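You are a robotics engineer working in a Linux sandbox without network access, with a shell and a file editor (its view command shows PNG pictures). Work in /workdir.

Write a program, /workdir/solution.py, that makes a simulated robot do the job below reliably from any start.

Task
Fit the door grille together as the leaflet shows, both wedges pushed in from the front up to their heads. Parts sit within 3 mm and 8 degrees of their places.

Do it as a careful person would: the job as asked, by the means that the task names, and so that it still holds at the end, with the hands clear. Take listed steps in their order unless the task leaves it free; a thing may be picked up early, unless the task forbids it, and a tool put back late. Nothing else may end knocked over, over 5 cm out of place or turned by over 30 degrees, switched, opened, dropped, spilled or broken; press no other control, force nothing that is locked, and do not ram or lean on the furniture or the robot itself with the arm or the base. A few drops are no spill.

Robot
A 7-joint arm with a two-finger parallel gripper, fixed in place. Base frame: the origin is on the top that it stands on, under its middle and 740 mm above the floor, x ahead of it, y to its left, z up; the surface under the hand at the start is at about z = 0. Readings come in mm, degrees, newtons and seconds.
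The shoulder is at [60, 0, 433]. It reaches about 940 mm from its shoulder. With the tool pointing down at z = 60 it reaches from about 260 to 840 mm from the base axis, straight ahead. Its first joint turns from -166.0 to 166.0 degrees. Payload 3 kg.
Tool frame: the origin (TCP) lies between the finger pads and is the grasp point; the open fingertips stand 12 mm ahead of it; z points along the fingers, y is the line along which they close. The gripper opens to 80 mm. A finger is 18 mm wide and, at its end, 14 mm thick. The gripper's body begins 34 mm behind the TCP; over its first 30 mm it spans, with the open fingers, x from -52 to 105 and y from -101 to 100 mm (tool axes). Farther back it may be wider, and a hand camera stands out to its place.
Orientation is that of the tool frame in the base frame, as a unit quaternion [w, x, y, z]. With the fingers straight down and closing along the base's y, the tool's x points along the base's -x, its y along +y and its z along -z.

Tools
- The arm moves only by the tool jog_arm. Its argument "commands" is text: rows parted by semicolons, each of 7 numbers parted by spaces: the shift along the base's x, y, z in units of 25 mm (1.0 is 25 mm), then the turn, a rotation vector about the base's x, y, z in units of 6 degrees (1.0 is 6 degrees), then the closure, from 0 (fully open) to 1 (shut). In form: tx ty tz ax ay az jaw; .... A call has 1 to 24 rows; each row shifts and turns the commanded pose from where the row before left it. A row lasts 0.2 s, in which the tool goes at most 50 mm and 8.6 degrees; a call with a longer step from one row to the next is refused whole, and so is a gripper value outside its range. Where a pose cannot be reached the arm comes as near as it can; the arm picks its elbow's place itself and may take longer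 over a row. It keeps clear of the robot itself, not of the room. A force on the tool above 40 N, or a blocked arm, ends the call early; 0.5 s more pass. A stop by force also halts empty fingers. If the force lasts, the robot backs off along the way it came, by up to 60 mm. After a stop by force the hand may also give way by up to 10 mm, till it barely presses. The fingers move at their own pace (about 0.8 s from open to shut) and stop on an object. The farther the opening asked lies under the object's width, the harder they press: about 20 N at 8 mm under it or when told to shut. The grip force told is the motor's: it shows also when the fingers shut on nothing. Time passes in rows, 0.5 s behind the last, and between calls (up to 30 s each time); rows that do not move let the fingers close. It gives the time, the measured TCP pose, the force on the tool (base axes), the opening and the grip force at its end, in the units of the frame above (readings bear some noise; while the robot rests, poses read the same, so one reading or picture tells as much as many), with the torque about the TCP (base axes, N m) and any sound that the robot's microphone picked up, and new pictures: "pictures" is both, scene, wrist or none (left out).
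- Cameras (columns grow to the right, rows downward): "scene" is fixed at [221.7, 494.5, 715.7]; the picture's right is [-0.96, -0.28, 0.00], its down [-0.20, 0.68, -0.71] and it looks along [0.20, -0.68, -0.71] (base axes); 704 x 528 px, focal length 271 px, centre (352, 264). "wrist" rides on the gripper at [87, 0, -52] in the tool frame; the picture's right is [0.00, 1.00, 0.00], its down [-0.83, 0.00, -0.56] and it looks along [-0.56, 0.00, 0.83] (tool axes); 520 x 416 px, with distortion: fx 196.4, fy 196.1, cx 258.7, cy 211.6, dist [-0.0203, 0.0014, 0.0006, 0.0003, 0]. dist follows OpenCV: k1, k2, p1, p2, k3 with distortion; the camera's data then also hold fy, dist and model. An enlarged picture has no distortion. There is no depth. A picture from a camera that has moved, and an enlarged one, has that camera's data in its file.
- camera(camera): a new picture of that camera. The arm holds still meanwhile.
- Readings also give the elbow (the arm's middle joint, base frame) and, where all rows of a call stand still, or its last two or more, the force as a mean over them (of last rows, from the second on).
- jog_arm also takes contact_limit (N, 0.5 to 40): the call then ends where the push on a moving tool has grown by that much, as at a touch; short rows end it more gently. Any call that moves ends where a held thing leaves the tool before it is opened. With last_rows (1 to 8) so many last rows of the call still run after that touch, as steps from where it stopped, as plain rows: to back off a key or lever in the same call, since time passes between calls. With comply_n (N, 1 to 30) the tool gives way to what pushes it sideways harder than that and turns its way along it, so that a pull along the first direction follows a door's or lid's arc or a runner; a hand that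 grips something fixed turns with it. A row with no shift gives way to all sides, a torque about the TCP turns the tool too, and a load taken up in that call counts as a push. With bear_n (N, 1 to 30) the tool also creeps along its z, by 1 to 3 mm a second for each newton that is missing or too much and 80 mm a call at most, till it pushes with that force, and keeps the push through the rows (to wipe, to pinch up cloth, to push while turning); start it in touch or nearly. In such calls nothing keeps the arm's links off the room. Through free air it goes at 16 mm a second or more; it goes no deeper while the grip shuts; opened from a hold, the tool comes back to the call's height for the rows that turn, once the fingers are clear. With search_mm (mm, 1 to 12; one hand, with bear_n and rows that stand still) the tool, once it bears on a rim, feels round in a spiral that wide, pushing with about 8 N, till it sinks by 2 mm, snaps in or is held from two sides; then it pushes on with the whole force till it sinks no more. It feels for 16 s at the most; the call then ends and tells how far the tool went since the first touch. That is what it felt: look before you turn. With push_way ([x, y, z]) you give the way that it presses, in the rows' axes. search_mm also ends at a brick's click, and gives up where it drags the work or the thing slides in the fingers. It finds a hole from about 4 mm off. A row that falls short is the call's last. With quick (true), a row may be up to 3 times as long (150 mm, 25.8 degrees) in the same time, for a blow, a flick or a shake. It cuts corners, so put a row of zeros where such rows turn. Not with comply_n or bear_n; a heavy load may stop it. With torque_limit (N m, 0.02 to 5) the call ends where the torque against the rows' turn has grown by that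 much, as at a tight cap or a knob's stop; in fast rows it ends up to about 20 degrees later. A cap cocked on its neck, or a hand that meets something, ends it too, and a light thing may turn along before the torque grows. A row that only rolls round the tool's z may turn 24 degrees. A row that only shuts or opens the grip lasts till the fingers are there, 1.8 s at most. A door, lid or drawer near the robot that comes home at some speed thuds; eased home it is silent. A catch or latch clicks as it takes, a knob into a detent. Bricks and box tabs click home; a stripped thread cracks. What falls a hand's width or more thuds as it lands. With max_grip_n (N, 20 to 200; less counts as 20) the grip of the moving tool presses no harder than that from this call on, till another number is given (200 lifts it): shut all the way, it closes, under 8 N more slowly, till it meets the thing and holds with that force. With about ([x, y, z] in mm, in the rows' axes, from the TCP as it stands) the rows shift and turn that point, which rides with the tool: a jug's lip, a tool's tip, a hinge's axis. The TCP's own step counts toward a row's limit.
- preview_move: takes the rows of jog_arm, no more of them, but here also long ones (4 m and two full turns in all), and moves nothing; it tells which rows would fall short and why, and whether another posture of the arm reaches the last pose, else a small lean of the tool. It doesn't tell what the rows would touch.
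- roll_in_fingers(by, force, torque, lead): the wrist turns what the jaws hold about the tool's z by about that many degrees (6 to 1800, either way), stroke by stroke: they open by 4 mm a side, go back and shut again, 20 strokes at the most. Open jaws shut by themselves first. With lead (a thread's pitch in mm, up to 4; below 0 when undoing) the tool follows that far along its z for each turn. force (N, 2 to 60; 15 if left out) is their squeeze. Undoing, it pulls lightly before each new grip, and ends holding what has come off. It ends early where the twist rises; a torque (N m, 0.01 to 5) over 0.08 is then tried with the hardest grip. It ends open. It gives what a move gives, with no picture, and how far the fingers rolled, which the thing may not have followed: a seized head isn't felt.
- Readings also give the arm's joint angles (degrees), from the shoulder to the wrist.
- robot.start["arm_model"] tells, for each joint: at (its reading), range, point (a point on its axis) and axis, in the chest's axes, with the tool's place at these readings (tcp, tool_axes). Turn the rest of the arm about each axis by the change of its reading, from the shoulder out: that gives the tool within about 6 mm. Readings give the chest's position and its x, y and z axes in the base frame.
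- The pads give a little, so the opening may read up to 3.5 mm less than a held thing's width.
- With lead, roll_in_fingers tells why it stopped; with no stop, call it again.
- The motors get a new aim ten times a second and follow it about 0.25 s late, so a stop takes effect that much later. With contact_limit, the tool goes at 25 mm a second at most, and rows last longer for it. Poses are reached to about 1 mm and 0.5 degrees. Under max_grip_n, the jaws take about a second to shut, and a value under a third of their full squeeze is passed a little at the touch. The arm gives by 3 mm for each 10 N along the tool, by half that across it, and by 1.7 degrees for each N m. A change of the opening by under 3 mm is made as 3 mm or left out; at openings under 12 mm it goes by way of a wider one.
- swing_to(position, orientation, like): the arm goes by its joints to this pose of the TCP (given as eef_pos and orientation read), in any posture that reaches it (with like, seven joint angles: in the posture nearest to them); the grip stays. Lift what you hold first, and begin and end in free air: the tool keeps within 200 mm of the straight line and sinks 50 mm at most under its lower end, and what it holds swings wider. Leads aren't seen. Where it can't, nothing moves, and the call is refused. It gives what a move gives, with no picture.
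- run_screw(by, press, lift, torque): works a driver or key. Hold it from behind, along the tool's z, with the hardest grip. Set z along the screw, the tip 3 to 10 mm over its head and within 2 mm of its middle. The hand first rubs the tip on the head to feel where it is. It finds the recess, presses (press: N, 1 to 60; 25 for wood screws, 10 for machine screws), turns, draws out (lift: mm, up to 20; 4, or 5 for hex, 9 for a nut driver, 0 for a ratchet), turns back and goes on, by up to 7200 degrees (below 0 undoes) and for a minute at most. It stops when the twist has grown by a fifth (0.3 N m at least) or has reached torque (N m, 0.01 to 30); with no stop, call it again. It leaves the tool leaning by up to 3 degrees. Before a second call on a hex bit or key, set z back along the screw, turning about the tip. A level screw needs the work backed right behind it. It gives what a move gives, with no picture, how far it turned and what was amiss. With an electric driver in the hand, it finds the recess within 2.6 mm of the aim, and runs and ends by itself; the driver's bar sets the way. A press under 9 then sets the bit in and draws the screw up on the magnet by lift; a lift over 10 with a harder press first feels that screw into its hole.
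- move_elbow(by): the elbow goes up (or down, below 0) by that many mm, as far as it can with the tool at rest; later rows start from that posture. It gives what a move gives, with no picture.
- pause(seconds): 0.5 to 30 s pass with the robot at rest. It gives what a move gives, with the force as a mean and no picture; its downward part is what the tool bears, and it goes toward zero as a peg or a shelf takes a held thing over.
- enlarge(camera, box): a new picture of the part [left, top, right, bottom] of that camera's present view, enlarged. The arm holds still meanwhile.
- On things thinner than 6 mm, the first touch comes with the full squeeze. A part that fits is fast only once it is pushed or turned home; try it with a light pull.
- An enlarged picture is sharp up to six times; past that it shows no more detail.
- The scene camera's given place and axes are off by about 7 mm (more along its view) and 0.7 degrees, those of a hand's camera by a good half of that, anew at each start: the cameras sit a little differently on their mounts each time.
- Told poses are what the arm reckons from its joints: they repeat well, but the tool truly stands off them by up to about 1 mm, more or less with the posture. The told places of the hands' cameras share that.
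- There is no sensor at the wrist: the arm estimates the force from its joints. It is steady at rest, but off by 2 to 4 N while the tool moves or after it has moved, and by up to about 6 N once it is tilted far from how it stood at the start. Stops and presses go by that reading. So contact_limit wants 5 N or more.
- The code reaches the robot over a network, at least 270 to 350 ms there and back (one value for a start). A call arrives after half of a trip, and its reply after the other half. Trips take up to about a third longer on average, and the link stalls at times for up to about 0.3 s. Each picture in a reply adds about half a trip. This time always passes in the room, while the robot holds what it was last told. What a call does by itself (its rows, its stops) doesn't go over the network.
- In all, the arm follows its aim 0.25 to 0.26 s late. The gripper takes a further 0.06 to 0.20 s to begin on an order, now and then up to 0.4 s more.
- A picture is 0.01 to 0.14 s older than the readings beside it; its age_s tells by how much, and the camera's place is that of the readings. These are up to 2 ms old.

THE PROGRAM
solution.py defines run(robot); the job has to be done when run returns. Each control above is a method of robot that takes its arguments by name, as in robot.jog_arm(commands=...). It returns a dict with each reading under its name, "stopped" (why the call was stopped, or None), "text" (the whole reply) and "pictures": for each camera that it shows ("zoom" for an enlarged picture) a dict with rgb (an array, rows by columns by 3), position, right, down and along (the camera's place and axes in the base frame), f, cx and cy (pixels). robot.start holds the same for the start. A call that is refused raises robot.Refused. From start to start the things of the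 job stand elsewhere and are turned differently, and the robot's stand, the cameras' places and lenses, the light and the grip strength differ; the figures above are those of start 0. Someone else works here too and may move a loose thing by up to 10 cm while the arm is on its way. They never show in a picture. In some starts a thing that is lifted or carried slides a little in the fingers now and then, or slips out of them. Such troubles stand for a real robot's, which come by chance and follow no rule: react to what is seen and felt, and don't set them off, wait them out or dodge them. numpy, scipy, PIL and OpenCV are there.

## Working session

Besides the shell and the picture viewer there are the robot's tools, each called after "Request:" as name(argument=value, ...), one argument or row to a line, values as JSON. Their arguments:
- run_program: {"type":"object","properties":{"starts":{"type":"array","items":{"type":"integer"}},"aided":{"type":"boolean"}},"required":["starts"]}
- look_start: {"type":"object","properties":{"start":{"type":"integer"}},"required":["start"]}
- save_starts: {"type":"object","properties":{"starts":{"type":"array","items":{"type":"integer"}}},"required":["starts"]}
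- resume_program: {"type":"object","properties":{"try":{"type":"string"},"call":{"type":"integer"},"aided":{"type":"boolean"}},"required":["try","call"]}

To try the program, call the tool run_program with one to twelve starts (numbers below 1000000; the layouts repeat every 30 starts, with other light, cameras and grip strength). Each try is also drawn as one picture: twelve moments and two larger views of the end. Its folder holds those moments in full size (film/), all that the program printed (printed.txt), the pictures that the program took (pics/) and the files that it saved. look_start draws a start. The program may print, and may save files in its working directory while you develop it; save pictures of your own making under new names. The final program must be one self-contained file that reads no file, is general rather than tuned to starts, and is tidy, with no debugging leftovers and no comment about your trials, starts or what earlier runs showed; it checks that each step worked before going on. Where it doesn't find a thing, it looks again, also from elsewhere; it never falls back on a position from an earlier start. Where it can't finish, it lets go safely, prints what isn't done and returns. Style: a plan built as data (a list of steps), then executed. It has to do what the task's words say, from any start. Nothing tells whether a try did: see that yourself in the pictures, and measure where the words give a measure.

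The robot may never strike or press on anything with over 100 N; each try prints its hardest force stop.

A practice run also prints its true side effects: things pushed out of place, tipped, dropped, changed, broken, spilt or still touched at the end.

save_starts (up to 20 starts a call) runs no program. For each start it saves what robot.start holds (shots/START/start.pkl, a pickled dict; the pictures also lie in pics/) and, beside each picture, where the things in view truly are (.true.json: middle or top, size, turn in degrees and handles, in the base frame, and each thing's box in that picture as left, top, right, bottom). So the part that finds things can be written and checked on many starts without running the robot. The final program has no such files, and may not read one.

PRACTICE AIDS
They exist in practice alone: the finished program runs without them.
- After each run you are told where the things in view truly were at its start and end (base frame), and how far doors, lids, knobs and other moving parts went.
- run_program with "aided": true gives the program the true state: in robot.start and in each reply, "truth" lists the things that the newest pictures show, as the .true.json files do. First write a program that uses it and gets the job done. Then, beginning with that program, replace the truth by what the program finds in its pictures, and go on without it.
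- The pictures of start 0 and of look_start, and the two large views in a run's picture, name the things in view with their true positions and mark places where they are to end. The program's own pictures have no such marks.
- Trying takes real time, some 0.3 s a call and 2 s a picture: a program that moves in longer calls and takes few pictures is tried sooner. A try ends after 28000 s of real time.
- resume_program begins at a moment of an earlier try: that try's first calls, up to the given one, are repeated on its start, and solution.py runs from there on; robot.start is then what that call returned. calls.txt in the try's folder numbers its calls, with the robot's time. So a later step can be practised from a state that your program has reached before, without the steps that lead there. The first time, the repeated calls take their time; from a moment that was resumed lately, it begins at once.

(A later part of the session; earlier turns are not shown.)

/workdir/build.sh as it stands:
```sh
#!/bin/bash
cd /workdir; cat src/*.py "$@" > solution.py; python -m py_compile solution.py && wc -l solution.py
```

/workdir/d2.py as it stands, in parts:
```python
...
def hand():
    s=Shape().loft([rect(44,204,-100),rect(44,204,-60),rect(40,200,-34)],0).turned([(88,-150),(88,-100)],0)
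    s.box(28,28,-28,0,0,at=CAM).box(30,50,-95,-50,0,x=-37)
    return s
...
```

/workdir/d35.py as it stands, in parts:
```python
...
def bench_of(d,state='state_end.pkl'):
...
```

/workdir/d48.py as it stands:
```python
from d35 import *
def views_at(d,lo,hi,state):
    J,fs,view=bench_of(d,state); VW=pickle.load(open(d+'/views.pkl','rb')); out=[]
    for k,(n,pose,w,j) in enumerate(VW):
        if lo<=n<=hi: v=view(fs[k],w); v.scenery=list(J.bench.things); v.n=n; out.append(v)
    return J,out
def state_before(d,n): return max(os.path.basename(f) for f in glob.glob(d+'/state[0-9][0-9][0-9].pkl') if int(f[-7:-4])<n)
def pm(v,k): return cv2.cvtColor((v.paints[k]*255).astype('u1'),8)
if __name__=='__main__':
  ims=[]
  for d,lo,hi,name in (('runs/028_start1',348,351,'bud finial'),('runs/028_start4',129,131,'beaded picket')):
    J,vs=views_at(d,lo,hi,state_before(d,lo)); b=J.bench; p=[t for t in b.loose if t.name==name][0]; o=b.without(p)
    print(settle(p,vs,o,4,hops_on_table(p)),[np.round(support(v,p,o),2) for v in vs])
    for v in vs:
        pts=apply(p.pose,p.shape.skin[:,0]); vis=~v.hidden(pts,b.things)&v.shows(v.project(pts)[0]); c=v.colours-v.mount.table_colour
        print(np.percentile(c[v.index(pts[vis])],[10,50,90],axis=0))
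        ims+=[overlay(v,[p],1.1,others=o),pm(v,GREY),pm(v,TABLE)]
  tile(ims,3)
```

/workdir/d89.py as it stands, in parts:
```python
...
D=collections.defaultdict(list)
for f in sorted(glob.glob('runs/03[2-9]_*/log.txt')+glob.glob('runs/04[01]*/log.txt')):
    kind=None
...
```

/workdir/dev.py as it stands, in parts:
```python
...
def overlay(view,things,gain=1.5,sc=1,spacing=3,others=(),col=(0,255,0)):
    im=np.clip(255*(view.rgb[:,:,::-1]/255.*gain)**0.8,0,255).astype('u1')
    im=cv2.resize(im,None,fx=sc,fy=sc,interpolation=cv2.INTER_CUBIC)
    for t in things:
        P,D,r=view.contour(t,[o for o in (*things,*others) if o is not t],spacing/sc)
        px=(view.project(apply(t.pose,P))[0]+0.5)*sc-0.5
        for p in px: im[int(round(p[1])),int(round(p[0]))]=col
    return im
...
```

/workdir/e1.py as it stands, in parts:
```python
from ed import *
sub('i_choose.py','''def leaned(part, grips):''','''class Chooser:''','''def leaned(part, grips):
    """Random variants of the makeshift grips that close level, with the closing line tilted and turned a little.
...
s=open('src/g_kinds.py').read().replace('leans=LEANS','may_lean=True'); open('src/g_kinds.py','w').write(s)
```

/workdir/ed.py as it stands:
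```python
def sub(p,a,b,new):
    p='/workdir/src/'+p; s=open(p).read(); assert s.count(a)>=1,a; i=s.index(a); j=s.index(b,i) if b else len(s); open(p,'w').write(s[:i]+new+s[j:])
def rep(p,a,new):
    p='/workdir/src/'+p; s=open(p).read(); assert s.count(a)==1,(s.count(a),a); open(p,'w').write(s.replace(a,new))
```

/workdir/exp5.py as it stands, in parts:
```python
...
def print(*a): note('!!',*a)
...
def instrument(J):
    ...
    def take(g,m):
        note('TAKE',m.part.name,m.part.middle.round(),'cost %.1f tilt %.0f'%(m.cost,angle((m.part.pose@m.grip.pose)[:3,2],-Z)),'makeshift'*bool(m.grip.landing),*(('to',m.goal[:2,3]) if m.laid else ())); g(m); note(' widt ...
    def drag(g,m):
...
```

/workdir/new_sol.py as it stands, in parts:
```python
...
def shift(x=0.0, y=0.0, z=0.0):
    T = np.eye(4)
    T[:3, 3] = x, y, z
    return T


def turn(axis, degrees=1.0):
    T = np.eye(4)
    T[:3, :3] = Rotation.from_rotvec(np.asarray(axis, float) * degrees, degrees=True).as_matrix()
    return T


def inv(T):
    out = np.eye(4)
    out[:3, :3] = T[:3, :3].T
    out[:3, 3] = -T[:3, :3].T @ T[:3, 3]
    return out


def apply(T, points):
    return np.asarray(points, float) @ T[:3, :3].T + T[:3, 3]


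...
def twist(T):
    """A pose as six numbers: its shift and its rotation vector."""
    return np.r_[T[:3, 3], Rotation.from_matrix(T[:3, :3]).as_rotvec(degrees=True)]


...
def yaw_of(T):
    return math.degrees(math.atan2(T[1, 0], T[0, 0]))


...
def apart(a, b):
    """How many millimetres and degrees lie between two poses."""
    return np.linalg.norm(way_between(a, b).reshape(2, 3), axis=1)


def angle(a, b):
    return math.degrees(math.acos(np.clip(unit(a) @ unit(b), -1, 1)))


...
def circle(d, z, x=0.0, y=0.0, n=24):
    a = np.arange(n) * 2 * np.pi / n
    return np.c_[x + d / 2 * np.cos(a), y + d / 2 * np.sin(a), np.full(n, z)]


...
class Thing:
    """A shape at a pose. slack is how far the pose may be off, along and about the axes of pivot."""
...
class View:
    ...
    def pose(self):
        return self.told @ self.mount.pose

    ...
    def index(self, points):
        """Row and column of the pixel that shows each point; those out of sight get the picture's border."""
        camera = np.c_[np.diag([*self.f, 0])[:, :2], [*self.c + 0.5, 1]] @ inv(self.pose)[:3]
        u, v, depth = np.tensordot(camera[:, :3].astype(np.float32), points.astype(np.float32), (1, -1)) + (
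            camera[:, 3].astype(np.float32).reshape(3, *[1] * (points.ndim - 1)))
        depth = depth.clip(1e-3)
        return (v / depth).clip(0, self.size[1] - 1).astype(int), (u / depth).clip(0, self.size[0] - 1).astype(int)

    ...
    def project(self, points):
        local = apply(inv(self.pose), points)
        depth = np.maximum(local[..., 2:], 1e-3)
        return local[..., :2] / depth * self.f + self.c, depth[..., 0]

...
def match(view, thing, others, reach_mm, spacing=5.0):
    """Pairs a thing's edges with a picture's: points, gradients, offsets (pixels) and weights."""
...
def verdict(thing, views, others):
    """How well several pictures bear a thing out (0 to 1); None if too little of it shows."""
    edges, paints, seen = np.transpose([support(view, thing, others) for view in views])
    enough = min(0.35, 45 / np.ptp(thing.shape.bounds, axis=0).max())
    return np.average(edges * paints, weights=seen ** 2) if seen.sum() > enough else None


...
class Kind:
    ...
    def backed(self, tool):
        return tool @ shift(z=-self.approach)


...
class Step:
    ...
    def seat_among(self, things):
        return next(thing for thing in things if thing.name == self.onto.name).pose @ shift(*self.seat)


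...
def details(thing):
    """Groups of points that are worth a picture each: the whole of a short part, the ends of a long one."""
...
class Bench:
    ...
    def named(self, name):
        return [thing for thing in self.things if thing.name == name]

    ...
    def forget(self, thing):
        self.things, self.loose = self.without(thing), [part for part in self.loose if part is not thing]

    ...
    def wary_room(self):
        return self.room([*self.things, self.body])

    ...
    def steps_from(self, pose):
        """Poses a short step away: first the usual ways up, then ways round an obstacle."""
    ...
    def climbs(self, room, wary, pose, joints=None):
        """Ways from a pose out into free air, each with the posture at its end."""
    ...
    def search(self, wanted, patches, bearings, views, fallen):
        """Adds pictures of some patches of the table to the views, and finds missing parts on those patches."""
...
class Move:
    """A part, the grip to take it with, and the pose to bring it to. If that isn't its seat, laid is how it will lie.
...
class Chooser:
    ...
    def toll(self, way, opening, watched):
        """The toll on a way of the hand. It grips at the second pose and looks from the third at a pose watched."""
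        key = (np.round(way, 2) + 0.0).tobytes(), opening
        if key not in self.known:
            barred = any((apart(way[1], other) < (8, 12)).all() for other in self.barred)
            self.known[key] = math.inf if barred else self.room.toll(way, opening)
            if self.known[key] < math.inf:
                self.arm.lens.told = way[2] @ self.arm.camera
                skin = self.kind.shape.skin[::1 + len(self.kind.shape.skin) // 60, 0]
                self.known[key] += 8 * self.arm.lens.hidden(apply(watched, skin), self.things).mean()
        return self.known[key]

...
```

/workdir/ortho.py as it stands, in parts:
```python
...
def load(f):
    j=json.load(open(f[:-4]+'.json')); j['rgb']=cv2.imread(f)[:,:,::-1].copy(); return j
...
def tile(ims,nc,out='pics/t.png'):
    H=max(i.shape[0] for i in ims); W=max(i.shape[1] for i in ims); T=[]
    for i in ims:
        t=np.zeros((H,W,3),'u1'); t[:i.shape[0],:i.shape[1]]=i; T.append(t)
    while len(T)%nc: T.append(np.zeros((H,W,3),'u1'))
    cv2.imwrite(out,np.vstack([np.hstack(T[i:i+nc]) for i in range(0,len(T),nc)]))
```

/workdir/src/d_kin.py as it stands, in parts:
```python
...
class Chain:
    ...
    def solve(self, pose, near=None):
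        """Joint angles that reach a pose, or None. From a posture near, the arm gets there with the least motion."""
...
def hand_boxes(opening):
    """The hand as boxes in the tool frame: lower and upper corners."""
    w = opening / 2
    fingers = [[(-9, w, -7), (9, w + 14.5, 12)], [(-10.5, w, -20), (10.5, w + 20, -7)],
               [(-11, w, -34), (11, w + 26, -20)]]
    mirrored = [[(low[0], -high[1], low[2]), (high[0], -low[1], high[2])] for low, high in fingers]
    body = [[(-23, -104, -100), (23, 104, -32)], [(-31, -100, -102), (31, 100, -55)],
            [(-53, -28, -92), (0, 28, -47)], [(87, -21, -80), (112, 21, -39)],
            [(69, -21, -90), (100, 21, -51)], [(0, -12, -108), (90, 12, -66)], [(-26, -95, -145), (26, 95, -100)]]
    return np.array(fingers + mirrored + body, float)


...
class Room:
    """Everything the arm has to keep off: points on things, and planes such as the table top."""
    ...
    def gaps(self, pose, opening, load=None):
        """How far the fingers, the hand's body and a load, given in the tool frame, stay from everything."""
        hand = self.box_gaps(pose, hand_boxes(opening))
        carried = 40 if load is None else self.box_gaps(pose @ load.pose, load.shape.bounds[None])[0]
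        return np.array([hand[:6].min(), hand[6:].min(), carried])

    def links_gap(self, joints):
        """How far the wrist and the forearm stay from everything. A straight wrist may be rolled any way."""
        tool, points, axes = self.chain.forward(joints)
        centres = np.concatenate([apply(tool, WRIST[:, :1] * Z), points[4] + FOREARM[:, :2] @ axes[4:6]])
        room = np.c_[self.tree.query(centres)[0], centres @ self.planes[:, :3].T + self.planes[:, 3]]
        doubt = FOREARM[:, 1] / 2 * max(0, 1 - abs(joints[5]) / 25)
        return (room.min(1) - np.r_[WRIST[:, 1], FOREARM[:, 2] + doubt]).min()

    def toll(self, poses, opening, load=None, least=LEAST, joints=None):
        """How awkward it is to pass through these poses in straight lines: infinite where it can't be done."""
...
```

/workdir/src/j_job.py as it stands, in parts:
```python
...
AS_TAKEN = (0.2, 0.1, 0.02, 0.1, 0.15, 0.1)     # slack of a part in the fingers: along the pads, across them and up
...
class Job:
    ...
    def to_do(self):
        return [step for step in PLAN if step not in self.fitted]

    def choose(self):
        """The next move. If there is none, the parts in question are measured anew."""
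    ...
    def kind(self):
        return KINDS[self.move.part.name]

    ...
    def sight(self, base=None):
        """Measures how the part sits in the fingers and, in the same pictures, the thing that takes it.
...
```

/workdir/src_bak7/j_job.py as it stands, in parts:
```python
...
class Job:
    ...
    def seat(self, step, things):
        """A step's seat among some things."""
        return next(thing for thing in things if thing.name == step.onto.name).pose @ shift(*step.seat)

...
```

View /workdir/pics/t.png

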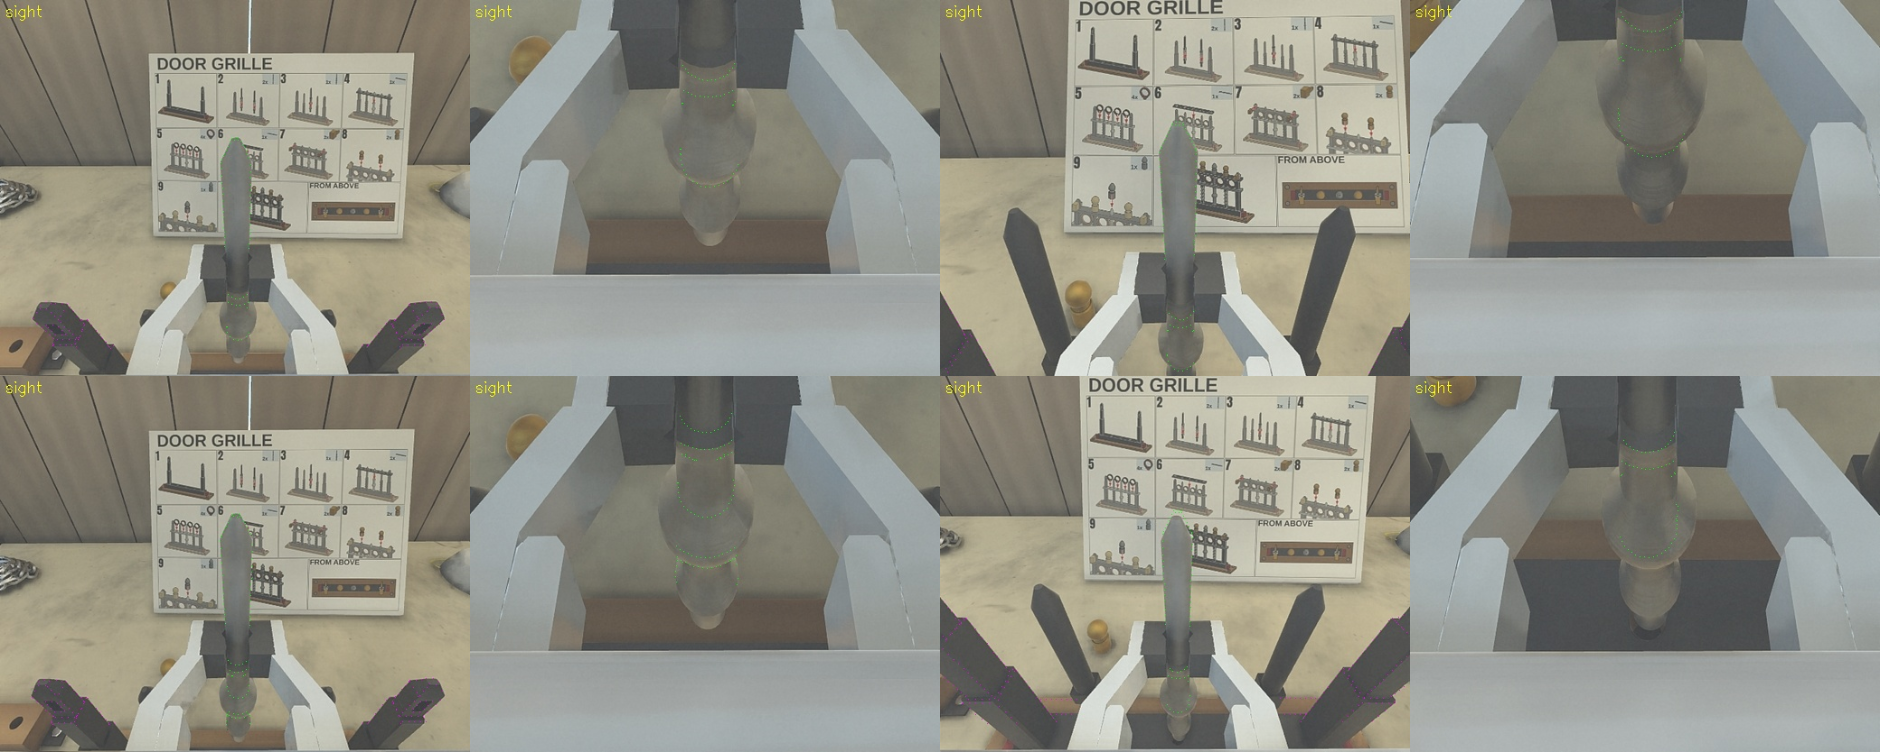

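```bash
cd /workdir && export OMP_NUM_THREADS=1 OPENBLAS_NUM_THREADS=1 && cat > d95.py <<'E'
from d48 import *
d='runs/048_start79'
J,vs=views_at(d,158,159,state_before(d,159)); v=vs[-1]; a=J.arm
print([x.n for x in vs], v.size)
T=inv(v.hand[0].pose)@v.pose
im=cv2.resize(np.clip(255*(v.rgb[:,:,::-1]/255.*1.2)**0.8,0,255).astype('u1'),None,fx=2,fy=2)
P=v.hand[0].pose
ims=[]
for x,col in ((10,(0,0,255)),(-10,(255,0,0))):
    i=im.copy()
    for z in range(-35,6,5):
        for y in range(-30,31,5):
            p=(v.project(apply(P,np.array([x,y,z],float)))[0]+0.5)*2
            cv2.circle(i,tuple(int(k) for k in p),2,col,-1)
            if y==0: cv2.putText(i,str(z),(int(p[0])+4,int(p[1])),0,0.5,(0,255,255),1)
    ims.append(i)
cv2.imwrite('pics/t.png',np.hstack(ims))
E
python d95.py
```

```text
[158, 159] [520 417]
```

View /workdir/pics/t.png

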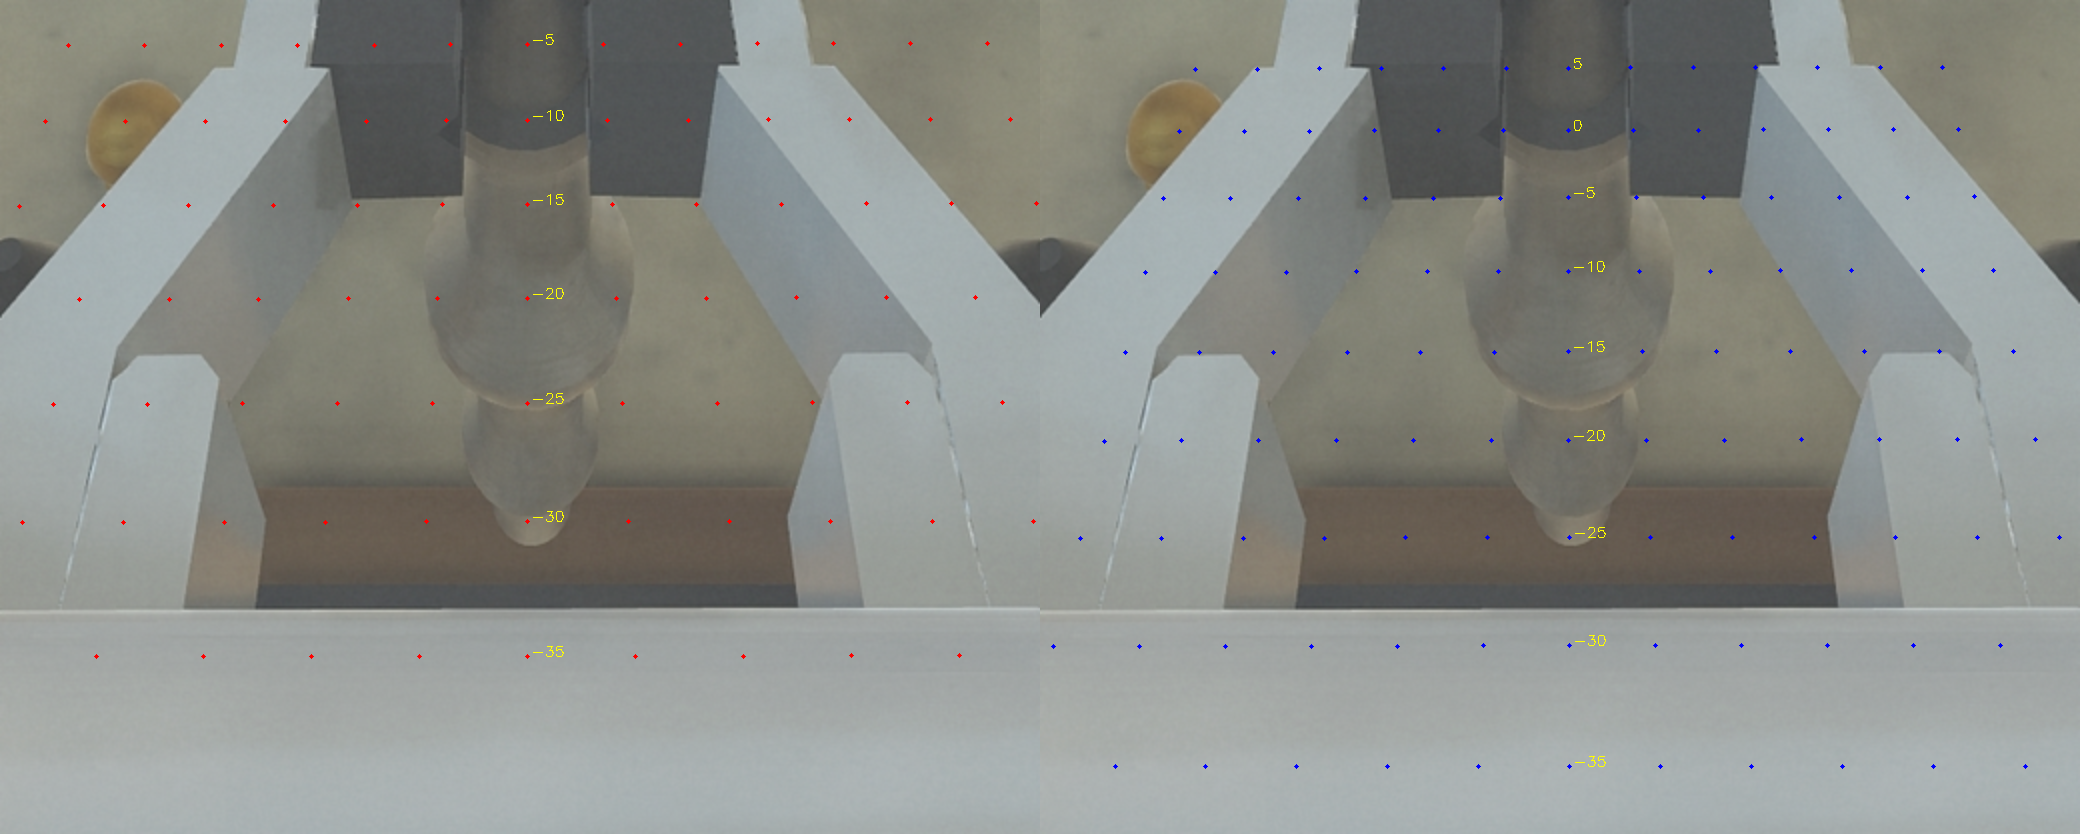

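```bash
cd /workdir && export OMP_NUM_THREADS=1 OPENBLAS_NUM_THREADS=1 && cat > d96.py <<'E'
from d48 import *
import re
np.set_printoptions(precision=1,suppress=True,linewidth=200)
def replay(d,only=None):
    log=open(d+'/log.txt').read().splitlines(); VW=pickle.load(open(d+'/views.pkl','rb')); out=[]
    last=None
    for i,l in enumerate(log):
        if ' TAKE ' in l: last=l; first=True
        if '  sight ' in l and last and (only is None or only in last):
            n=int(l.split()[0]); st=state_before(d,int(last.split()[0])+1)
            if first:
                J,fs,view=bench_of(d,st); b=J.bench; m=J.choose(); J.move=m; b.forget(m.part); first=False
                if m.part.name not in last: print('other move'); last=None; continue
                tool=m.part.pose@m.grip.pose; level=shift(*tool[:3,3])@turn(Z,yaw_of(tool@turn(Z,90))-90)
                b.held=Thing(m.part.name,m.part.shape,inv(m.grip.settled),AS_TAKEN,m.grip.settled@inv(tool)@level)
            k=len(details(b.held)); idx=[j for j,x in enumerate(VW) if x[0]<=n][-k:]
            vs=[view(fs[j],VW[j][2]) for j in idx]; J.arm.pose=VW[idx[-1]][1]; J.arm.width=VW[idx[-1]][2]
            for v in vs: v.scenery=[*b.things,J.carried]
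            b.pictures=lambda t:vs
            base=None if m.laid else replace(b.named(J.to_do()[0].onto.name)[0],slack=(1.5,1.5,0.03,0.02,0.02,0.3),pivot=np.eye(4))
            b0=base and base.pose
            try: r=J.sight(base)
            except Setback as e: r=str(e)
            h=b.held; hand=twist(inv(h.pivot)@m.grip.settled@h.pose@h.pivot)[[0,1,2,4]]
            print(n,m.part.name[:8],'tilt %.0f'%angle((m.part.pose@m.grip.pose)[:3,2],-Z),r,'%.2f'%(verdict(J.carried,vs,b.things) or 0),hand,base and twist(inv(b0)@base.pose)[[0,1,5]],'| was',l[l.index('sight')+6:].replace('free ','')[:110],flush=True)
            out+=[overlay(v,[J.carried],1.1) for v in vs]
    return out
if __name__=='__main__':
    ims=replay('runs/'+sys.argv[1],sys.argv[2] if len(sys.argv)>2 else None)
    tile(ims[:12],4)
E
python d96.py 048_start79 beaded; python - <<'E'
from ed import *
rep('d_kin.py','''    fingers = [[(-9, w, -7), (9, w + 14.5, 12)], [(-10.5, w, -20), (10.5, w + 20, -7)],
               [(-11, w, -34), (11, w + 26, -20)]]''','''    fingers = [[(-9, w, -7), (9, w + 14.5, 12)], [(-10.5, w + 8, -20), (10.5, w + 20, -7)],
               [(-11, w + 11, -34), (11, w + 26, -20)]]''')
E
echo; python d96.py 048_start79 beaded
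```

```text
Traceback (most recent call last):
  File "/workdir/d96.py", line 29, in <module>
    ims=replay('runs/'+sys.argv[1],sys.argv[2] if len(sys.argv)>2 else None)
  File "/workdir/d96.py", line 12, in replay
    J,fs,view=bench_of(d,st); b=J.bench; m=J.choose(); J.move=m; b.forget(m.part); first=False
                                           ~~~~~~~~^^
  File "/workdir/src/j_job.py", line 42, in choose
    raise Setback("there is no way to take it")
dev.Setback: there is no way to take it
Traceback (most recent call last):
  File "/workdir/d96.py", line 29, in <module>
    ims=replay('runs/'+sys.argv[1],sys.argv[2] if len(sys.argv)>2 else None)
  File "/workdir/d96.py", line 12, in replay
    J,fs,view=bench_of(d,st); b=J.bench; m=J.choose(); J.move=m; b.forget(m.part); first=False
                                           ~~~~~~~~^^
  File "/workdir/src/j_job.py", line 42, in choose
    raise Setback("there is no way to take it")
dev.Setback: there is no way to take it
```

```bash
cd /workdir && export OMP_NUM_THREADS=1 OPENBLAS_NUM_THREADS=1 && cat > d96.py <<'E'
from d48 import *
import re
np.set_printoptions(precision=1,suppress=True,linewidth=200)
def replay(d,only=None):
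    log=open(d+'/log.txt').read().splitlines(); VW=pickle.load(open(d+'/views.pkl','rb')); out=[]
    last=None
    for i,l in enumerate(log):
        if ' TAKE ' in l: last=None if ' to ' in l else l; first=True
        if '  confirm ' in l: nc=int(l.split()[0])
        if '  sight ' in l and last and (only is None or re.search(only,last)):
            n=int(l.split()[0]); st=state_before(d,int(last.split()[0])+1)
            if first:
                J,fs,view=bench_of(d,st); b=J.bench; first=False; step=J.to_do()[0]; kind=step.kind
                tool=[x for x in VW if x[0]<=nc][-1][1]@shift(z=kind.approach); now=[x for x in VW if x[0]<=n][-1][1]; seat=step.seat_among(b.things)
                _,g=min((((apart(now,seat@turn(Z,y)@shift(*kind.entries[0])@g.settled)*(1,2)).sum(),g) for y in kind.turns for g in kind.grips if not g.landing),key=lambda e:e[0])
                for p in [p for p in b.loose if p.name==kind.name and np.linalg.norm(p.middle-tool[:3,3])<100]: b.forget(p)
                level=shift(*tool[:3,3])@turn(Z,yaw_of(tool@turn(Z,90))-90)
                b.held=Thing(kind.name,kind.shape,inv(g.settled),AS_TAKEN,g.settled@inv(tool)@level); J.move=Move(0,b.held,g)
                base=replace(b.named(step.onto.name)[0],slack=(1.5,1.5,0.03,0.02,0.02,0.3),pivot=np.eye(4)); b0=base.pose
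            k=len(details(b.held)); idx=[j for j,x in enumerate(VW) if x[0]<=n][-k:]
            vs=[view(fs[j],VW[j][2]) for j in idx]; J.arm.pose=VW[idx[-1]][1]; J.arm.width=VW[idx[-1]][2]
            for v in vs: v.scenery=[*b.things,J.carried]
            b.pictures=lambda t:vs
            try: r=J.sight(base)
            except Setback as e: r=str(e)
            h=b.held; hand=twist(inv(h.pivot)@g.settled@h.pose@h.pivot)[[0,1,2,4]]
            print(n,kind.name[:8],r,'%.2f'%(verdict(J.carried,vs,b.things) or 0),hand,twist(inv(b0)@base.pose)[[0,1,5]],'| was',l[l.index('sight')+6:][:5],l[l.index('hand')+5:][:100],flush=True)
            out+=[overlay(v,[J.carried],1.1) for v in vs]
    return out
if __name__=='__main__':
    ims=replay('runs/'+sys.argv[1],sys.argv[2] if len(sys.argv)>2 else None)
    tile(ims[:12],4)
E
python d96.py 048_start79 beaded
```

```text
159 beaded p True 0.60 [-1.3 -0.  -0.   0.8] [ 0.3  0.4 -0.1] | was 0.66  [1.5 -0.1 1.5 -7.8] base [0.3 0.4 -0.1] TRUE [-3.4 -4.7 1.2] tilt 0/8
163 beaded p True 0.65 [-1.7 -0.  -0.   0.9] [0.4 0.4 0.1] | was 0.62  [1.8 -0.1 1.6 -8.0] base [0.4 0.4 0.1] TRUE [-2.8 -4.1 1.9] tilt 8/0
202 beaded p True 0.64 [-0.4 -0.1 -0.   0.1] [-0.1  0.1 -0.1] | was 0.63  [-0.4 -0.1 0 0.1] base [-0.1 0.1 -0.1] TRUE [1.0 0.1 -1.4] tilt 0/0
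206 beaded p True 0.63 [-0.5 -0.1 -0.   0.1] [-0.3  0.1 -0.1] | was 0.70  [-0.9 -0.2 1.4 -7.0] base [0 -0.4 0] TRUE [-2.5 -3.3 -1.3] tilt 1/7
211 beaded p True 0.64 [-0.5 -0.2 -0.  -0. ] [ 0.2 -0.2  0. ] | was 0.64  [-0.6 -0.1 3.4 -10] base [0.4 -0.2 0.1] TRUE [-4.4 -5.5 1.0] tilt 7/3
249 beaded p True 0.72 [-2.4 -0.2  0.4  0.5] [0. 0. 0.] | was 0.73  [-2.3 -0.2 0.6 0.4] base [0 0 0] TRUE [0 0 -0.4] tilt 1/0
253 beaded p True 0.80 [-2.5 -0.2  0.4  0.5] [-1.6 -0.8 -0.1] | was 0.79  [-2.5 -0.2 0.6 0.3] base [-1.6 -0.8 -0.1] TRUE [0.6 0.5 -0.1] tilt 0/0
```

```bash
cd /workdir && export OMP_NUM_THREADS=1 OPENBLAS_NUM_THREADS=1 && cat > d97.py <<'E'
import sys,re
for l in sys.stdin:
    m=re.match(r'(\d+) (.{8}) (\S+) (\S+) \[([^\]]*)\] \[([^\]]*)\] \| was (\S+) +\[([^\]]*)\](?: base \[([^\]]*)\])?',l)
    if not m: print('??',l[:150].rstrip()); continue
    f=lambda s:[float(x) for x in s.split()]
    d=max(abs(a-b) for a,b in zip(f(m[5]),f(m[8])))
    if d>0.6 or abs(float(m[4])-float(m[7]))>0.1: print(l.rstrip()[:190])
E
(for r in 048_start31 048_start72 048_start79; do echo == $r; timeout 170 python d96.py $r 2>&1 | python d97.py; done > a.txt &) ; for r in 048_start74 048_start68 041_start49 040_start45 041_start47; do echo == $r; timeout 100 python d96.py $r 2>&1 | python d97.py; done > b.txt; sleep 20; cat a.txt b.txt
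```

```text
== 048_start31
158 slotted  True 0.81 [-0.4 -0.2 -1.  -0. ] [0. 0. 0.] | was 0.75  [-1.0 0 0 0.6] base [0 0 0] TRUE [0.7 0 -0.9] tilt 1/0
== 048_start72
108 twisted  True 0.59 [-1.5  0.   2.  -0.4] [ 0.4  0.1 -0.2] | was 0.54  [0 0 0 0] base [0.4 0.1 -0.2] TRUE [-0.2 -0.3 0.2] tilt 0/0
112 twisted  True 0.58 [-1.6  0.   2.  -0.5] [ 0.2 -0.1 -0.1] | was 0.55  [0.1 0 0 0] base [0.2 -0.1 -0.1] TRUE [0.3 0.5 0.5] tilt 0/0
== 048_start79
159 beaded p True 0.60 [-1.3 -0.  -0.   0.8] [ 0.3  0.4 -0.1] | was 0.66  [1.5 -0.1 1.5 -7.8] base [0.3 0.4 -0.1] TRUE [-3.4 -4.7 1.2] tilt 0/8
163 beaded p True 0.65 [-1.7 -0.  -0.   0.9] [0.4 0.4 0.1] | was 0.62  [1.8 -0.1 1.6 -8.0] base [0.4 0.4 0.1] TRUE [-2.8 -4.1 1.9] tilt 8/0
206 beaded p True 0.63 [-0.5 -0.1 -0.   0.1] [-0.3  0.1 -0.1] | was 0.70  [-0.9 -0.2 1.4 -7.0] base [0 -0.4 0] TRUE [-2.5 -3.3 -1.3] tilt 1/7
211 beaded p True 0.64 [-0.5 -0.2 -0.  -0. ] [ 0.2 -0.2  0. ] | was 0.64  [-0.6 -0.1 3.4 -10] base [0.4 -0.2 0.1] TRUE [-4.4 -5.5 1.0] tilt 7/3
== 048_start74
== 048_start68
== 041_start49
154 slotted  True 0.77 [-0.3 -0.1 -0.8 -0.1] [0. 0. 0.] | was 0.70  [-1.1 0 0 0.4] base [0 0 0] TRUE [0.2 -0.5 -0.5] tilt 0/0
158 slotted  True 0.76 [-0.3 -0.1 -0.9 -0.2] [0. 0. 0.] | was 0.68  [-1.3 0 -0.1 0.2] base [0 0 0] TRUE [1.0 -0.4 -0.3] tilt 1/0
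165 slotted  True 0.78 [ 0.1 -0.1 -1.1  2.4] [-0.5  1.  -0.1] | was 0.70  [-0.1 0.1 -0.1 1.1] TRUE [0.4 -0.3 -0.3] tilt 2/1
== 040_start45
217 slotted  True 0.82 [-0.2  0.  -0.8 -0.3] [0. 0. 0.] | was 0.77  [-0.5 0.1 0 0.4] base [0 0 0] TRUE [0.6 0.8 -0.7] tilt 0/0
221 slotted  True 0.81 [-0.2  0.  -0.8 -0.2] [0. 0. 0.] | was 0.75  [-0.7 0.1 0 0.5] base [0 0 0] TRUE [0.3 0.8 -0.1] tilt 1/0
228 slotted  True 0.77 [-0.2  0.  -0.9 -0.2] [ 0.6 -0.1  0. ] | was 0.65  [-0.4 0.1 0 0.6] TRUE [0.8 0.6 -0.2] tilt 1/0
380 brass we True 0.69 [-0.1  0.1 -0.  -0. ] [ 0.4 -0.9  0.1] | was 0.51  [-0.1 0.1 0 0] base [0.4 -0.9 0.1] TRUE [0.9 0.8 -0.2] tilt 1/0
383 brass we True 0.67 [-0.1  0.2 -0.   0. ] [ 0.4 -0.8  0.2] | was 0.50  [-0.1 0.2 0 0] base [0.4 -0.8 0.2] TRUE [1.0 1.6 0] tilt 0/0
426 ball fin True 0.65 [ 0.5 -0.   0.8 -0.2] [-0.  -0.2  0. ] | was 0.49  [0.7 0 0.7 -0.1] base [0 -0.2 0] TRUE [2.6 -0.6 0.1] tilt 0/0
429 ball fin True 0.66 [ 0.6  0.   0.8 -0.2] [-0.3 -0.3  0. ] | was 0.46  [0.8 0 0.7 -0.1] base [-0.3 -0.3 0] TRUE [2.1 -0.7 0.8] tilt 0/0
448 ball fin True 0.66 [0.6 0.1 0.  0.1] [-0.1 -0.4 -0. ] | was 0.40  [0.6 0 0 0.1] base [-0.1 -0.4 0] TRUE [-0.2 -0.7 0.7] tilt 0/0
451 ball fin True 0.69 [1.1 0.2 0.  0. ] [ 0.2 -0.4 -0.4] | was 0.43  [1.0 0 0 0.1] base [0.2 -0.4 -0.4] TRUE [0.6 -1.7 0.9] tilt 0/0
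== 041_start47
84 twisted  True 0.56 [-1.3 -0.1 -1.1 -0.3] [ 0.4  0.2 -0. ] | was 0.51  [-0.7 -0.1 0 0.4] base [0.4 0.2 0] TRUE [0.4 -3.0 -2.0] tilt 0/0
88 twisted  True 0.54 [-1.4 -0.1 -1.1 -0.3] [ 0.6  0.  -0. ] | was 0.50  [-1.0 -0.1 0 0.3] base [0.6 0 0] TRUE [0.7 -3.7 -1.8] tilt 0/0
134 beaded p True 0.64 [ 0.2 -0.  -1.6 -0.3] [-0.4 -0.4 -0. ] | was 0.58  [-0.7 0 0 -0.3] base [-0.4 -0.4 0] TRUE [-0.7 -1.0 -0.6] tilt 0/0
138 beaded p True 0.70 [ 0.2 -0.  -1.6 -0.3] [-0.5 -0.   0. ] | was 0.66  [-1.0 0 0 -0.4] base [-0.5 0 0] TRUE [-0.6 -0.9 -1.0] tilt 0/0
```

```bash
cd /workdir && export OMP_NUM_THREADS=1 OPENBLAS_NUM_THREADS=1 && cat > d98.py <<'E'
from d48 import *
np.set_printoptions(precision=0,suppress=True,linewidth=200)
for d,n in (('048_start31',332),('048_start68',397)):
    J,fs,view=bench_of('runs/'+d,f'state{n}.pkl'); b,a=J.bench,J.arm; bar=J.barred[-1]; J.barred=[]
    m=J.choose(); J.move=m; tool=m.part.pose@m.grip.pose; goal=J.kind.backed(tool); print(d,apart(tool,bar)); a.opening=a.width=min(a.opening,m.grip.opening)
    room,wary=b.room(),b.wary_room(); j=a.chain.solve(goal)
    print('toll',room.toll([goal],a.span,None),j,j is not None and room.links_gap(j),room.gaps(goal,a.span))
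    print('ups',[(len(w),jj) for w,jj in b.climbs(room,wary,a.aim,a.joints)][:2]); print('downs',[(len(w),jj) for w,jj in b.climbs(room,wary,goal)][:3])
    least=np.minimum(Room.LEAST,room.gaps(goal,a.span)-0.5)
    for s in b.steps_from(goal):
        jj=a.chain.solve(s,j); print('  %.1f'%room.toll([goal,s],a.span,None,least),a.chain.solve(goal),jj,jj is not None and round(room.links_gap(jj)),room.gaps(s,a.span))
E
python d98.py
```

```text
048_start31 [0. 0.]
toll inf None False [22. 17. 40.]
ups [(2, array([ 35.,   3.,  -4., 150., -43.,  62., -26.])), (3, array([ 36.,  -4.,  -3., 150., -41.,  68., -31.]))]
downs [(3, array([ -8.,  11.,  -0., 159.,  65.,  12.,  47.])), (4, array([ -5.,   6.,  -6., 158.,  46.,  17.,  63.])), (5, array([ -4.,   3., -10., 155.,  34.,  22.,  74.]))]
  inf None [ -9.  17.   3. 158.  89.  10.  25.] 85 [40. 16. 40.]
  inf None [-11.  17.   3. 158.  88.  10.  24.] 93 [40. 21. 40.]
  inf None None False [40. 20. 40.]
  inf None None False [40. -4. 40.]
  inf None None False [17. 25. 40.]
  inf None [-40.  32.   8. 167. -22. -20. 108.] 62 [20.  2. 40.]
  inf None None False [19. -8. 40.]
  inf None [-49.  32.  13. 163. -23. -13. 104.] 71 [32. 35. 40.]
  inf None [-17.  21.   4. 155.  90.  20.  17.] 88 [40. 24. 40.]
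  inf None [-19.  23.   2. 167.  -4. -13. 106.] 55 [40.  4. 40.]
  inf None None False [40. 16. 40.]
  inf None None False [40.  9. 40.]
  inf None [-51.  26.  20. 165. -24.  -7. 101.] 72 [40.  6. 40.]
  inf None None False [40. 20. 40.]
048_start68 [0. 0.]
toll inf None False [24. 27. 40.]
ups [(1, array([  26.,    2.,    1.,  146.,    4.,   44., -171.])), (2, array([  26.,   -4.,    1.,  145.,    4.,   51., -171.]))]
downs [(2, array([  48.,   32.,   -9.,  134.,  -80.,   18., -194.])), (3, array([  49.,   24.,  -10.,  142.,  -80.,   18., -195.])), (4, array([  53.,   20.,   -8.,  143.,  -76.,   31., -197.]))]
  inf None None False [40. 25. 40.]
  inf None None False [40. 40. 40.]
  inf None None False [40. 12. 40.]
  inf None None False [40. 26. 40.]
  inf None None False [17. 25. 40.]
  inf None None False [20. 30. 40.]
  inf None None False [40. 40. 40.]
  inf None None False [16.  4. 40.]
  inf None None False [40. 15. 40.]
  inf None None False [40. 35. 40.]
  inf None None False [40. 23. 40.]
  inf None [  48.   32.   -9.  134.  -80.   18. -194.] 45 [40. 25. 40.]
  inf None None False [40. 20. 40.]
  inf None None False [40. 21. 40.]
```

```bash
cd /workdir && export OMP_NUM_THREADS=1 OPENBLAS_NUM_THREADS=1 && python - <<'E'
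from ed import *
rep('i_choose.py','''        """The toll on a way of the hand. It grips at the second pose and looks from the third at a pose watched."""''',
'''        """The toll on a way of the hand, listed from its end.

        It grips at the second pose and looks from the third at a pose watched."""''')
rep('i_choose.py','self.room.toll(way, opening)','self.room.toll(way[::-1], opening)')
E
./build.sh >/dev/null; cp solution.py new_sol.py
A="048_start31 048_start68 048_start74 048_start79 048_start72 048_start33 041_start30 038_start32 038_start34 040_start35"; B="038_start36 038_start37 034_start9 034_start10 038_start41 038_start43 040_start45 040_start46 041_start47 037_start19"
(timeout 560 python d94.py new_sol.py $A > a.txt 2>&1 &) ; timeout 560 python d94.py new_sol.py $B > b.txt 2>&1; sleep 25; cut -c1-220 a.txt b.txt
```

```text
048_start31 fitted 14 moves 15 cost 64 gap 21 left twisted picket j4 172 j5 49 cpu 27 []
048_start68 fitted 14 moves 17 cost 88 gap 1 right wedge j4 171 j5 70 cpu 57 []
048_start74 fitted 10 moves 12 cost 54 gap 22 left twisted picket j4 161 j5 42 cpu 73 ['missing right wedge']
048_start79 fitted 14 moves 15 cost 69 gap 9 bud finial j4 172 j5 90 cpu 94 []
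048_start72 fitted 14 moves 17 cost 79 gap 15 left wedge j4 170 j5 56 cpu 159 []
048_start33 fitted 14 moves 15 cost 71 gap 20 left twisted picket j4 171 j5 54 cpu 181 []
041_start30 fitted 14 moves 16 cost 77 gap 12 left ball finial j4 167 j5 53 cpu 200 []
038_start32 fitted 14 moves 16 cost 95 gap 5 bud finial j4 172 j5 35 cpu 222 []
038_start34 fitted 14 moves 16 cost 73 gap 15 right ball finial j4 171 j5 49 cpu 245 []
040_start35 fitted 14 moves 17 cost 88 gap 23 left wedge j4 171 j5 49 cpu 272 []
038_start36 fitted 14 moves 17 cost 87 gap 7 left twisted picket j4 167 j5 52 cpu 28 []
038_start37 fitted 14 moves 17 cost 91 gap 8 left twisted picket j4 172 j5 104 cpu 59 []
034_start9 fitted 14 moves 15 cost 62 gap 24 left twisted picket j4 169 j5 54 cpu 79 []
034_start10 fitted 14 moves 15 cost 67 gap 17 right ball finial j4 167 j5 154 cpu 100 []
038_start41 fitted 14 moves 16 cost 84 gap 37 left wedge j4 172 j5 62 cpu 124 []
038_start43 fitted 14 moves 17 cost 98 gap 1 right ball finial j4 172 j5 133 cpu 161 ['left twisted picket: there is no free way']
040_start45 fitted 14 moves 16 cost 72 gap 18 bud finial j4 171 j5 49 cpu 184 []
040_start46 fitted 14 moves 17 cost 93 gap 21 left twisted picket j4 168 j5 112 cpu 213 []
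041_start47 fitted 14 moves 16 cost 78 gap 2 right wedge j4 171 j5 74 cpu 237 []
037_start19 fitted 14 moves 15 cost 72 gap 8 bud finial j4 172 j5 90 cpu 257 []
```

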